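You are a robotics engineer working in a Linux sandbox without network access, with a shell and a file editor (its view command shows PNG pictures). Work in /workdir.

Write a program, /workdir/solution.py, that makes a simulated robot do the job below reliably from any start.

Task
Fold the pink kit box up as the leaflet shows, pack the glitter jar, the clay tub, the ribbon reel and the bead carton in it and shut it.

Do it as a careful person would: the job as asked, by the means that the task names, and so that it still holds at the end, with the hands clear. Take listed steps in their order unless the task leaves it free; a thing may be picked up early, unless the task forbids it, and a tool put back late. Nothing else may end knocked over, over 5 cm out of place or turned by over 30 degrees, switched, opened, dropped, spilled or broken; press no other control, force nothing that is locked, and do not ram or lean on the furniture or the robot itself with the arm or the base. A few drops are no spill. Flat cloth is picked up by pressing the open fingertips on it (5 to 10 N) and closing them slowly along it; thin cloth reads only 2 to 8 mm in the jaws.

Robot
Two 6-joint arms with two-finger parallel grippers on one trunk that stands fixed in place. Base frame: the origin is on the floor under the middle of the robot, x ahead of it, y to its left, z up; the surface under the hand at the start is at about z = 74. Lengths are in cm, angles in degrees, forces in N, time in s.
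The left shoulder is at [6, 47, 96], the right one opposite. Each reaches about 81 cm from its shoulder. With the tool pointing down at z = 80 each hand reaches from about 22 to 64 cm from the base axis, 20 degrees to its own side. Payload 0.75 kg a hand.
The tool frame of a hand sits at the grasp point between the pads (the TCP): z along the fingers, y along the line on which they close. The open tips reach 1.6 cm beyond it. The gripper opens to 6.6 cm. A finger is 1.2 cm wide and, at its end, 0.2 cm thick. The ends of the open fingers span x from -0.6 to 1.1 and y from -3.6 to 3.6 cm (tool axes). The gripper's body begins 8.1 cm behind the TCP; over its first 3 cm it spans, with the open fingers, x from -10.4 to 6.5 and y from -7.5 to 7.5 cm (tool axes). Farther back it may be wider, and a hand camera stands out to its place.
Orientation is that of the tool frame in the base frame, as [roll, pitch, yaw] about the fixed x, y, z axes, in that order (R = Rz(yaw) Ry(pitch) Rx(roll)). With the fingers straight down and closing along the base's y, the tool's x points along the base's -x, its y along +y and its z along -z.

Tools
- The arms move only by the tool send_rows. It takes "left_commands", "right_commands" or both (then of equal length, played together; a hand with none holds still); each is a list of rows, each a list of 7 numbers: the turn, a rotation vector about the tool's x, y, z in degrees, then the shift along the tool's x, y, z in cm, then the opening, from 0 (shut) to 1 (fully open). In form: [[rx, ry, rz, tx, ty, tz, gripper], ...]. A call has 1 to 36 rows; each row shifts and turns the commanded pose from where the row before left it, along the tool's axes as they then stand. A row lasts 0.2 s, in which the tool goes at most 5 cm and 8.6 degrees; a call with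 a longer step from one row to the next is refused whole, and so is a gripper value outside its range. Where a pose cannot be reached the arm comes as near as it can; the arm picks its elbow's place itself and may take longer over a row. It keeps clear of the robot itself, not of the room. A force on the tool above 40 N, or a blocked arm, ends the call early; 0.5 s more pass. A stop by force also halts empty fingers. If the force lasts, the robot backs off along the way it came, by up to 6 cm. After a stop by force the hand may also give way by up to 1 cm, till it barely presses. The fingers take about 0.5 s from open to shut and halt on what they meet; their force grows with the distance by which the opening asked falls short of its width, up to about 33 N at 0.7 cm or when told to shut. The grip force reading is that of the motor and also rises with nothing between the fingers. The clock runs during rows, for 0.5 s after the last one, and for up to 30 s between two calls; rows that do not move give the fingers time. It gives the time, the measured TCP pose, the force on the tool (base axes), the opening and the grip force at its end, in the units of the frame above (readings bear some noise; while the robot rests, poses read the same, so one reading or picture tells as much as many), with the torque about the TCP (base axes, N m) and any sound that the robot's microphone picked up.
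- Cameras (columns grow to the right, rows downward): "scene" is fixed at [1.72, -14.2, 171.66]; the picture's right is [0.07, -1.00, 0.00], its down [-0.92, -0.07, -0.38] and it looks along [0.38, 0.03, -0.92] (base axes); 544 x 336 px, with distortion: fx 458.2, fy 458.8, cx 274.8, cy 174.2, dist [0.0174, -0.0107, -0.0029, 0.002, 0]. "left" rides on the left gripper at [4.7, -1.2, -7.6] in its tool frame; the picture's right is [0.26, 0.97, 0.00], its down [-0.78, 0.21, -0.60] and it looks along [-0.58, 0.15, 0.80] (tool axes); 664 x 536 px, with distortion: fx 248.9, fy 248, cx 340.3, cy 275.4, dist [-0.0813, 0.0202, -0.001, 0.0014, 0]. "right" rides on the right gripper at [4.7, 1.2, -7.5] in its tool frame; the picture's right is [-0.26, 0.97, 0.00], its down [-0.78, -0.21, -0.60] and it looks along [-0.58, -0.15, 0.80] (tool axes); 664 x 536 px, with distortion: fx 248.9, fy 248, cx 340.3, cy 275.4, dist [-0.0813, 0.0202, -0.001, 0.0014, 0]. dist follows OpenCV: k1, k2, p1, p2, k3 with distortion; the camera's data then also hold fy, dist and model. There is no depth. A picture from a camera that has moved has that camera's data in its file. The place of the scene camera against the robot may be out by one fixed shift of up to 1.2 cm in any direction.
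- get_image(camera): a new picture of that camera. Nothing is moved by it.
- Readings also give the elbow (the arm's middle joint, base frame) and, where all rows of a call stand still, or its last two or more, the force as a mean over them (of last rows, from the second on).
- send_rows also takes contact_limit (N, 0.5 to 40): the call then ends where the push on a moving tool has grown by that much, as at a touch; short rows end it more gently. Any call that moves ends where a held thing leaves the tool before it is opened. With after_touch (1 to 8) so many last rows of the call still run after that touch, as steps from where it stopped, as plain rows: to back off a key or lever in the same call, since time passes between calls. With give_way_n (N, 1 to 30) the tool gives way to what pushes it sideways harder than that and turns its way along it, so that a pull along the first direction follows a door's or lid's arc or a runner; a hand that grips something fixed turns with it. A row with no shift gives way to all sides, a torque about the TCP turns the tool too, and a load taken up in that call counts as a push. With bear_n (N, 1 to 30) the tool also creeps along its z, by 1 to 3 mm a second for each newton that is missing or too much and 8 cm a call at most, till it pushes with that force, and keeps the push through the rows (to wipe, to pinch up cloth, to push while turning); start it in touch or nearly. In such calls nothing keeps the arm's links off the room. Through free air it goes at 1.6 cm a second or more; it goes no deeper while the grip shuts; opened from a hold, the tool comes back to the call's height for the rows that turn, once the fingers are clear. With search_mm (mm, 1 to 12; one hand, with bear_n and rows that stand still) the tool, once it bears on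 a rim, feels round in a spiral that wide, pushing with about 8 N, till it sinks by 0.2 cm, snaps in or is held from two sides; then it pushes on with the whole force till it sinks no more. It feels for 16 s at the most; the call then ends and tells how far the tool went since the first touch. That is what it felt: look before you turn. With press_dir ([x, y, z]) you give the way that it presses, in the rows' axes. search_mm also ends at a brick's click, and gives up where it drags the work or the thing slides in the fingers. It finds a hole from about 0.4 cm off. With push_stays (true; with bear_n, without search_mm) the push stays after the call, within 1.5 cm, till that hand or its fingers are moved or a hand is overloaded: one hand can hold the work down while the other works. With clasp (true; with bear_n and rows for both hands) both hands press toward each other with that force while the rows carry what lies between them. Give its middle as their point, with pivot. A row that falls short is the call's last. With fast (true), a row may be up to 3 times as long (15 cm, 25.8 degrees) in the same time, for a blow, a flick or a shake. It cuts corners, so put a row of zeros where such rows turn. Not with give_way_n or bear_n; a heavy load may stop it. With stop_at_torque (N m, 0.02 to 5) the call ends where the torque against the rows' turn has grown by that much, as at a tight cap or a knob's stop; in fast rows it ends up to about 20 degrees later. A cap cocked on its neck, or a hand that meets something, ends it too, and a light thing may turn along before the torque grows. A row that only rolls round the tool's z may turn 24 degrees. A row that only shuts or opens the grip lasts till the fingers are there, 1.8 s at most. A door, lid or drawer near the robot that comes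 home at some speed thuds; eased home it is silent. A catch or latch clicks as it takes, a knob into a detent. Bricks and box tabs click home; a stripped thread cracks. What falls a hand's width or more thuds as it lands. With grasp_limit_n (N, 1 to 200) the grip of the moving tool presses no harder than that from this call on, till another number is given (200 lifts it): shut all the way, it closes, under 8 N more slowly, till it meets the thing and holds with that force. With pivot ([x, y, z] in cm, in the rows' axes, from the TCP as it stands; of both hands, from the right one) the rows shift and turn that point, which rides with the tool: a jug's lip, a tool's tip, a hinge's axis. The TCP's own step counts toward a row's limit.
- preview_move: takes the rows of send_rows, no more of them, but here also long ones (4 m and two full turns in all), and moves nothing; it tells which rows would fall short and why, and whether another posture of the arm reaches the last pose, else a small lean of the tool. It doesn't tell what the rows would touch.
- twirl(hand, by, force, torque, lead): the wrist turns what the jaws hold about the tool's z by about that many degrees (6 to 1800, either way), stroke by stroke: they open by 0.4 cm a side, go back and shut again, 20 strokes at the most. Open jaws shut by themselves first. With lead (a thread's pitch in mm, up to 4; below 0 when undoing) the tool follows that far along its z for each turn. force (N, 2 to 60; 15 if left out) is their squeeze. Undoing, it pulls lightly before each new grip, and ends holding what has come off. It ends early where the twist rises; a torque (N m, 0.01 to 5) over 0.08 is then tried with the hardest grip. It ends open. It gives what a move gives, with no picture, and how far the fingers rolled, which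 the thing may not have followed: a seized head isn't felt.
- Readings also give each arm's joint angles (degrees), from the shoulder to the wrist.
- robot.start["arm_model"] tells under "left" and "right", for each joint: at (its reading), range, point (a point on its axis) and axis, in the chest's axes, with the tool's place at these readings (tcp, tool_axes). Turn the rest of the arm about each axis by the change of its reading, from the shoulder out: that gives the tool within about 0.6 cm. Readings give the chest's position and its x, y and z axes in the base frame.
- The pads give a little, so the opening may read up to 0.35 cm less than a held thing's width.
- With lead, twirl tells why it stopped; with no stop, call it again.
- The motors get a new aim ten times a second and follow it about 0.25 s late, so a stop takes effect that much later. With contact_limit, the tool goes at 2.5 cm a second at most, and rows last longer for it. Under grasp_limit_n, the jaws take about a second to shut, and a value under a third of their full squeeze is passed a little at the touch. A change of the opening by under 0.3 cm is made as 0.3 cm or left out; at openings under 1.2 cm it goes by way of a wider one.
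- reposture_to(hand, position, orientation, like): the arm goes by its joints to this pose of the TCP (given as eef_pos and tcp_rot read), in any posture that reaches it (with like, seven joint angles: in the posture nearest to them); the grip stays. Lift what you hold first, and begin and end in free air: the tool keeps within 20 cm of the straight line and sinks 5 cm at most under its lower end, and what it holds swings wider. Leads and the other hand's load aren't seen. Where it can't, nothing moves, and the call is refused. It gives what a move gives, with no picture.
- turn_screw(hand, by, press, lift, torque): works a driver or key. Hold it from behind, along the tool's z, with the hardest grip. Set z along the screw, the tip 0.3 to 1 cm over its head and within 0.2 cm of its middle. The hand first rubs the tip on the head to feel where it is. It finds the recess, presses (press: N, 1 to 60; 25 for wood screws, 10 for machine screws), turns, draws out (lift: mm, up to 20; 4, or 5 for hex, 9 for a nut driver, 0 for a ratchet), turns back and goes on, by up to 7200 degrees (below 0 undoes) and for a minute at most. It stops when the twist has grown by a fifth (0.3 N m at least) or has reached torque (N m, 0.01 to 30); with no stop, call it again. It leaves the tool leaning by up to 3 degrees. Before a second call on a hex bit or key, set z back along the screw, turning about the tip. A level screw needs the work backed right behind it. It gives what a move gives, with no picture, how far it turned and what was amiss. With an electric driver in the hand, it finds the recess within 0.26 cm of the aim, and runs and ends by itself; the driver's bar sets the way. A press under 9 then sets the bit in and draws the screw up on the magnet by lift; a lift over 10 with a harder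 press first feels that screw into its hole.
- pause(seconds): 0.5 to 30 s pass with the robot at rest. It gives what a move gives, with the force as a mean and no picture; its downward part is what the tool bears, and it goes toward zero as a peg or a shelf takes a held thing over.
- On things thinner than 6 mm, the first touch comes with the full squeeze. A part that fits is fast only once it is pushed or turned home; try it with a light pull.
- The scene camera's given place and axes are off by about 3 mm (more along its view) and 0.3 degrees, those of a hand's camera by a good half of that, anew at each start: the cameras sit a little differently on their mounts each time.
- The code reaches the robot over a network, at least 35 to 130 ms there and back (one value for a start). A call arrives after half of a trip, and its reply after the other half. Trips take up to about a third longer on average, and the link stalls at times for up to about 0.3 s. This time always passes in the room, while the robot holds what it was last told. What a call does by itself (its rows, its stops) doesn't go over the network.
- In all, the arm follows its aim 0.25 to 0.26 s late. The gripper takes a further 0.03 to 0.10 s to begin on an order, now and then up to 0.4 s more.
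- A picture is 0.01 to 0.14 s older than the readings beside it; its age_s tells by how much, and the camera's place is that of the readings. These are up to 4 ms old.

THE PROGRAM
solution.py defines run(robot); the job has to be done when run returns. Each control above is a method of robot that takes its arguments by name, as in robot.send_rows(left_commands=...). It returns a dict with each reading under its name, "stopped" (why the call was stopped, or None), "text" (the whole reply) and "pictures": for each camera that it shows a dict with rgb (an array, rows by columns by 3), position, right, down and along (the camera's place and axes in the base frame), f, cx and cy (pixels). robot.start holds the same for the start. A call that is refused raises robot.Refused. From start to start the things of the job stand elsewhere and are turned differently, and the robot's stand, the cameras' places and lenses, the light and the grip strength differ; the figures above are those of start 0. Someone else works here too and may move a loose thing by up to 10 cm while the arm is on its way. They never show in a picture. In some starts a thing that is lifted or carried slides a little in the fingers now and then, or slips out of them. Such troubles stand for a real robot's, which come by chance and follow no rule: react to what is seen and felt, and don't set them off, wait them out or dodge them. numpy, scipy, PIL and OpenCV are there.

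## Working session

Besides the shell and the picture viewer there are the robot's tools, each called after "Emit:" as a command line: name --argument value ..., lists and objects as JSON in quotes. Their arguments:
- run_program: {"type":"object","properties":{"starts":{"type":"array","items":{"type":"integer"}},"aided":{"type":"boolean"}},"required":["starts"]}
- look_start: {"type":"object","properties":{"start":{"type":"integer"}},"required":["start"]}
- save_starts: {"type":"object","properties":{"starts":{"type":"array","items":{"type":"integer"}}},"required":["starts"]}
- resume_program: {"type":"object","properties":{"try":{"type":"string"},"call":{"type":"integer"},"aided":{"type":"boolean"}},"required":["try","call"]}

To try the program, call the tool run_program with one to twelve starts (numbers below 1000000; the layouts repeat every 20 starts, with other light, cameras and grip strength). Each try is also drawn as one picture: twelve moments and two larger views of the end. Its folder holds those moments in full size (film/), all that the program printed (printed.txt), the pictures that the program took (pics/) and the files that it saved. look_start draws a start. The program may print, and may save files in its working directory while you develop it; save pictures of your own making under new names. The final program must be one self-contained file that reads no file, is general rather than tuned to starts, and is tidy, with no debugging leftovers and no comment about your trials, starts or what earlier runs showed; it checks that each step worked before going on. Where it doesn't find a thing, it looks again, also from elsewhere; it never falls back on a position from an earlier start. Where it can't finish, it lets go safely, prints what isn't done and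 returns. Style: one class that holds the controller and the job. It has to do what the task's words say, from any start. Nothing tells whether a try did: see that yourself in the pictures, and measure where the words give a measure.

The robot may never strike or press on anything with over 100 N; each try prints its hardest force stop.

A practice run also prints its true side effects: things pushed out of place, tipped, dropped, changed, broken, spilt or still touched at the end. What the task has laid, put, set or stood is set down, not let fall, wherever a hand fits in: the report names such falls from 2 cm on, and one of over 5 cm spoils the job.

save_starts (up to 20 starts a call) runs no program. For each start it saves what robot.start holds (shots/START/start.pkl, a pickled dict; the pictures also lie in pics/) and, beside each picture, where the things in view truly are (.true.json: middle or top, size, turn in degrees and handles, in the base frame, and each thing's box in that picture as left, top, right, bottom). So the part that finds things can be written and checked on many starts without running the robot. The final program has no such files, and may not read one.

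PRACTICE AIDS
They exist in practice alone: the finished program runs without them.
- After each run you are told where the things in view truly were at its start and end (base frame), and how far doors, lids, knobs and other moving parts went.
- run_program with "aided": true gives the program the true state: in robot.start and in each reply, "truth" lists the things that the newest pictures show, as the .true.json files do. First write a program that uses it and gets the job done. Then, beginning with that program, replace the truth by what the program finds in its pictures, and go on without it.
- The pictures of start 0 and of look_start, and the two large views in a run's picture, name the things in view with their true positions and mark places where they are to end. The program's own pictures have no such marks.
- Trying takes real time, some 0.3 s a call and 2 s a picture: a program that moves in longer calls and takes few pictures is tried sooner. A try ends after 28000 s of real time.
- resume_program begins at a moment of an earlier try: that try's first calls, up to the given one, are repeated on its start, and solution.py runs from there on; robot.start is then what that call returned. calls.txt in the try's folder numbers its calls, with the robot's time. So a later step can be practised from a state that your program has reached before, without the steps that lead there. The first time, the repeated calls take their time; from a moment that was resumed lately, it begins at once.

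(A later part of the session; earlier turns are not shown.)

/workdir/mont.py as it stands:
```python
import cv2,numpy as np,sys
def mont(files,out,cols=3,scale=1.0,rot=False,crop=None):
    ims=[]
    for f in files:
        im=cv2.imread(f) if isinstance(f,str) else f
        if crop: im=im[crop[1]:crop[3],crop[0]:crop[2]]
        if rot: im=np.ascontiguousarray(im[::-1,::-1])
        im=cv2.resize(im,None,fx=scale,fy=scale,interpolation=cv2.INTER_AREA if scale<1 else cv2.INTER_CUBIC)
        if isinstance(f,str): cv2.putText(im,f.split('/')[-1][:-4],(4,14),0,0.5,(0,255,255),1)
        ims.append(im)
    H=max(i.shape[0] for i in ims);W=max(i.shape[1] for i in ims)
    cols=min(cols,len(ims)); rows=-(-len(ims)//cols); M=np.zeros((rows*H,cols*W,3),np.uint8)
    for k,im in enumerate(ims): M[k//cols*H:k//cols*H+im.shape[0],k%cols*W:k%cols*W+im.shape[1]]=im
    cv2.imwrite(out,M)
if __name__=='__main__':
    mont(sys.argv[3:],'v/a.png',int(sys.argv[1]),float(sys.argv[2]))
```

View /workdir/v/a.png

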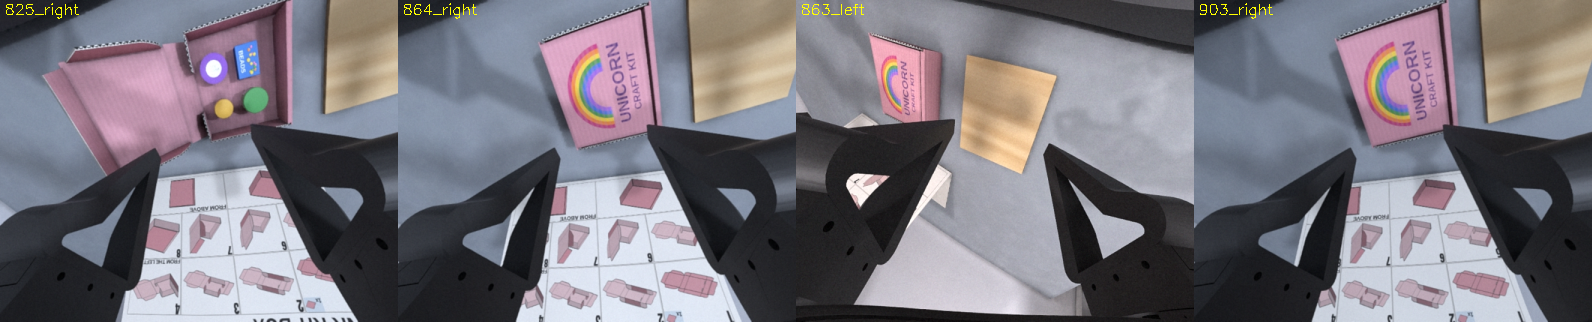

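View /workdir/v/b.png

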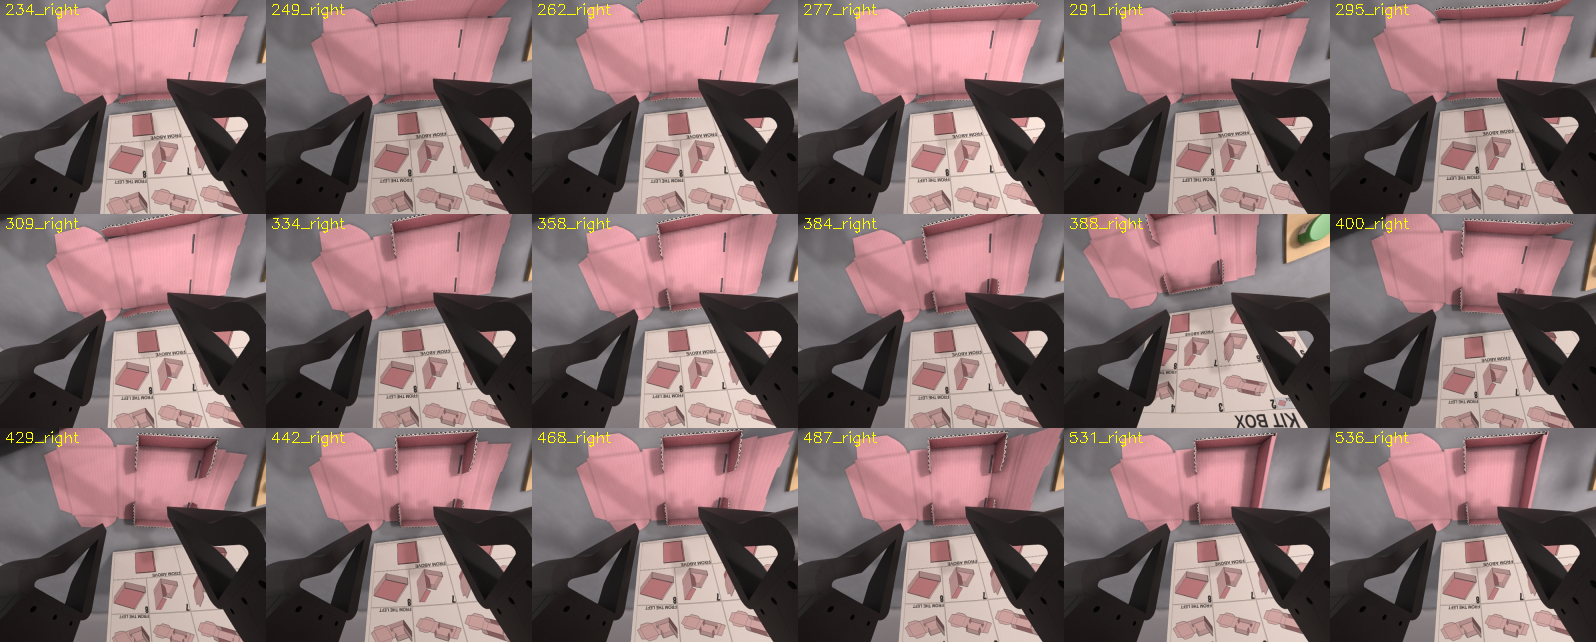

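```bash
cd /workdir && python3 - <<'EOF'
import glob,re
for run in sorted(glob.glob('runs/06[789]_start*')):
    n=lambda s: sorted(int(re.findall(r'(\d+)_'+s,f)[0]) for f in glob.glob(f'{run}/pics/*_{s}.png'))
    R,L=n('right'),n('left')
    rounds=[r for r in R if r-1 in R and r>100]
    lone=[l for l in L if l+1 not in R and l>rounds[0]]
    print(run[9:],'looks for goods',len(rounds),'calls between',[b-a for a,b in zip(rounds,rounds[1:])],'left looks',len(lone),'looks after packing',[r-rounds[-1] for r in R if r>rounds[-1]], '|', open(run+'/printed.txt').read().strip()[-22:])
EOF
```

```text
start63 looks for goods 5 calls between [28, 28, 28, 29] left looks 8 looks after packing [17, 56] | lded, packed and shut.
start66 looks for goods 5 calls between [28, 28, 27, 27] left looks 8 looks after packing [17, 56] | lded, packed and shut.
start68 looks for goods 5 calls between [28, 28, 28, 29] left looks 8 looks after packing [38] | lded, packed and shut.
start70 looks for goods 5 calls between [44, 28, 27, 28] left looks 8 looks after packing [16, 33, 72] | lded, packed and shut.
start71 looks for goods 6 calls between [23, 30, 27, 28, 27] left looks 10 looks after packing [39] | lded, packed and shut.
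start72 looks for goods 4 calls between [29, 27, 27] left looks 6 looks after packing [16, 55] | lded, packed and shut.
start73 looks for goods 5 calls between [28, 30, 27, 27] left looks 8 looks after packing [17, 55] | lded, packed and shut.
start74 looks for goods 5 calls between [28, 29, 26, 27] left looks 8 looks after packing [39] | lded, packed and shut.
start75 looks for goods 5 calls between [27, 28, 27, 28] left looks 8 looks after packing [16, 55] | lded, packed and shut.
start78 looks for goods 5 calls between [28, 27, 28, 27] left looks 8 looks after packing [39] | lded, packed and shut.
start79 looks for goods 5 calls between [28, 28, 28, 29] left looks 8 looks after packing [38] | lded, packed and shut.
start60 looks for goods 5 calls between [45, 31, 27, 28] left looks 8 looks after packing [41] | lded, packed and shut.
start61 looks for goods 5 calls between [30, 29, 28, 28] left looks 8 looks after packing [39, 78] | lded, packed and shut.
start62 looks for goods 5 calls between [30, 29, 26, 28] left looks 8 looks after packing [16, 55] | lded, packed and shut.
start64 looks for goods 5 calls between [27, 29, 28, 28] left looks 8 looks after packing [16, 55] | lded, packed and shut.
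start65 looks for goods 5 calls between [26, 27, 27, 30] left looks 8 looks after packing [17, 56] | lded, packed and shut.
start67 looks for goods 5 calls between [30, 32, 28, 27] left looks 11 looks after packing [19, 58] | lded, packed and shut.
start69 looks for goods 5 calls between [27, 28, 27, 27] left looks 8 looks after packing [38] | lded, packed and shut.
start76 looks for goods 5 calls between [31, 29, 29, 29] left looks 8 looks after packing [39] | lded, packed and shut.
start77 looks for goods 5 calls between [27, 29, 27, 30] left looks 8 looks after packing [16, 55] | lded, packed and shut.
```

```bash
cd /workdir && python3 - <<'EOF'
import glob,re,cv2
from mont import mont
ims=[]
for run,k in (('067_start71',0),('069_start67',0),('068_start72',1)):
    n=lambda s: sorted(int(re.findall(r'(\d+)_'+s,f)[0]) for f in glob.glob(f'runs/{run}/pics/*_{s}.png'))
    R,L=n('right'),n('left')
    rounds=[r for r in R if r-1 in R and r>100]
    lone=[l for l in L if l+1 not in R and l>rounds[0]-45*k]
    print(run,rounds,lone,[r for r in R if r>rounds[0]-60][:6])
    for l in lone[:7]:
        im=cv2.imread(f'runs/{run}/pics/{l}_left.png')[0:420,60:620].copy(); cv2.putText(im,f'{run[4:]} {l}',(4,26),0,1,(0,255,255),2); ims.append(im)
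mont(ims,'v/a.png',7,0.45)
EOF
```

```text
067_start71 [714, 737, 767, 794, 822, 849] [719, 722, 742, 745, 772, 775, 799, 803, 827, 830] [670, 686, 713, 714, 736, 737]
069_start67 [715, 745, 777, 805, 832] [720, 723, 726, 751, 754, 757, 782, 785, 810, 813, 837] [660, 687, 714, 715, 744, 745]
068_start72 [674, 703, 730, 757] [652, 655, 679, 682, 708, 711, 736, 739] [619, 645, 647, 673, 674, 702]
```

View /workdir/v/a.png

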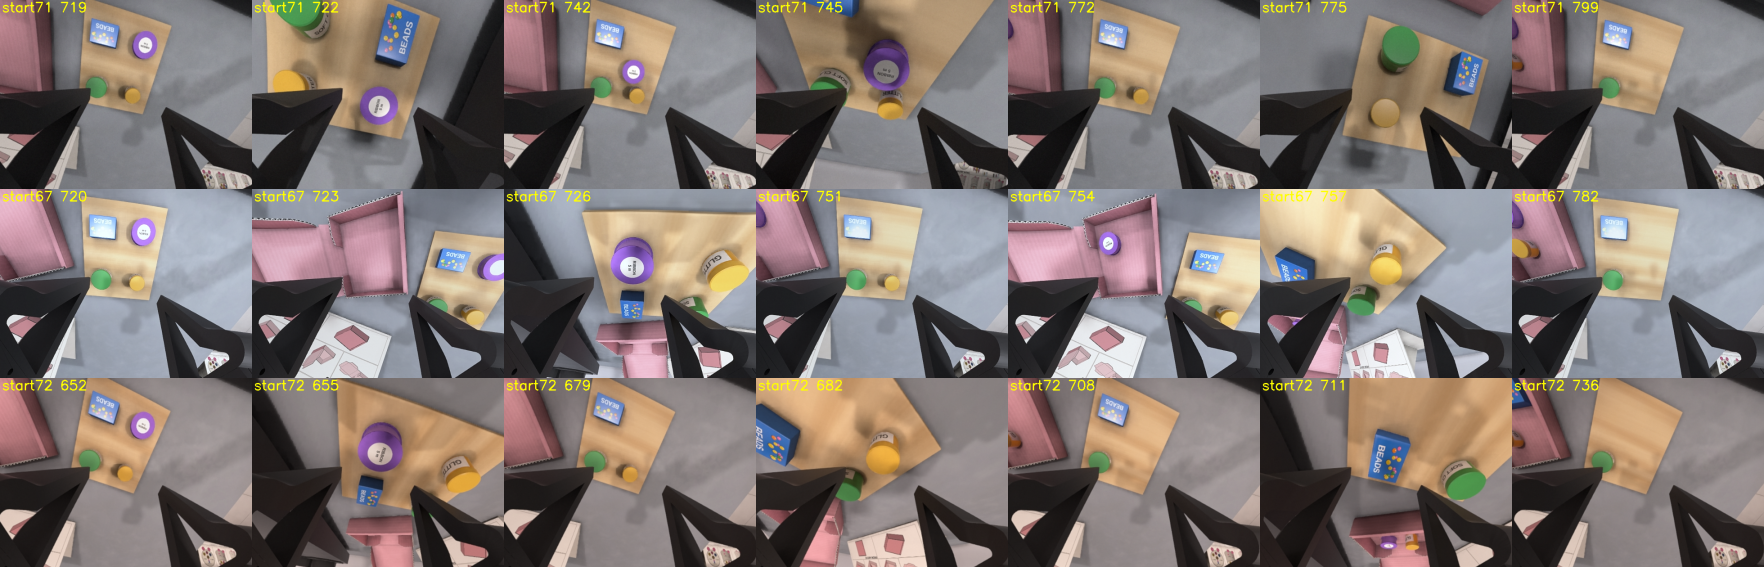

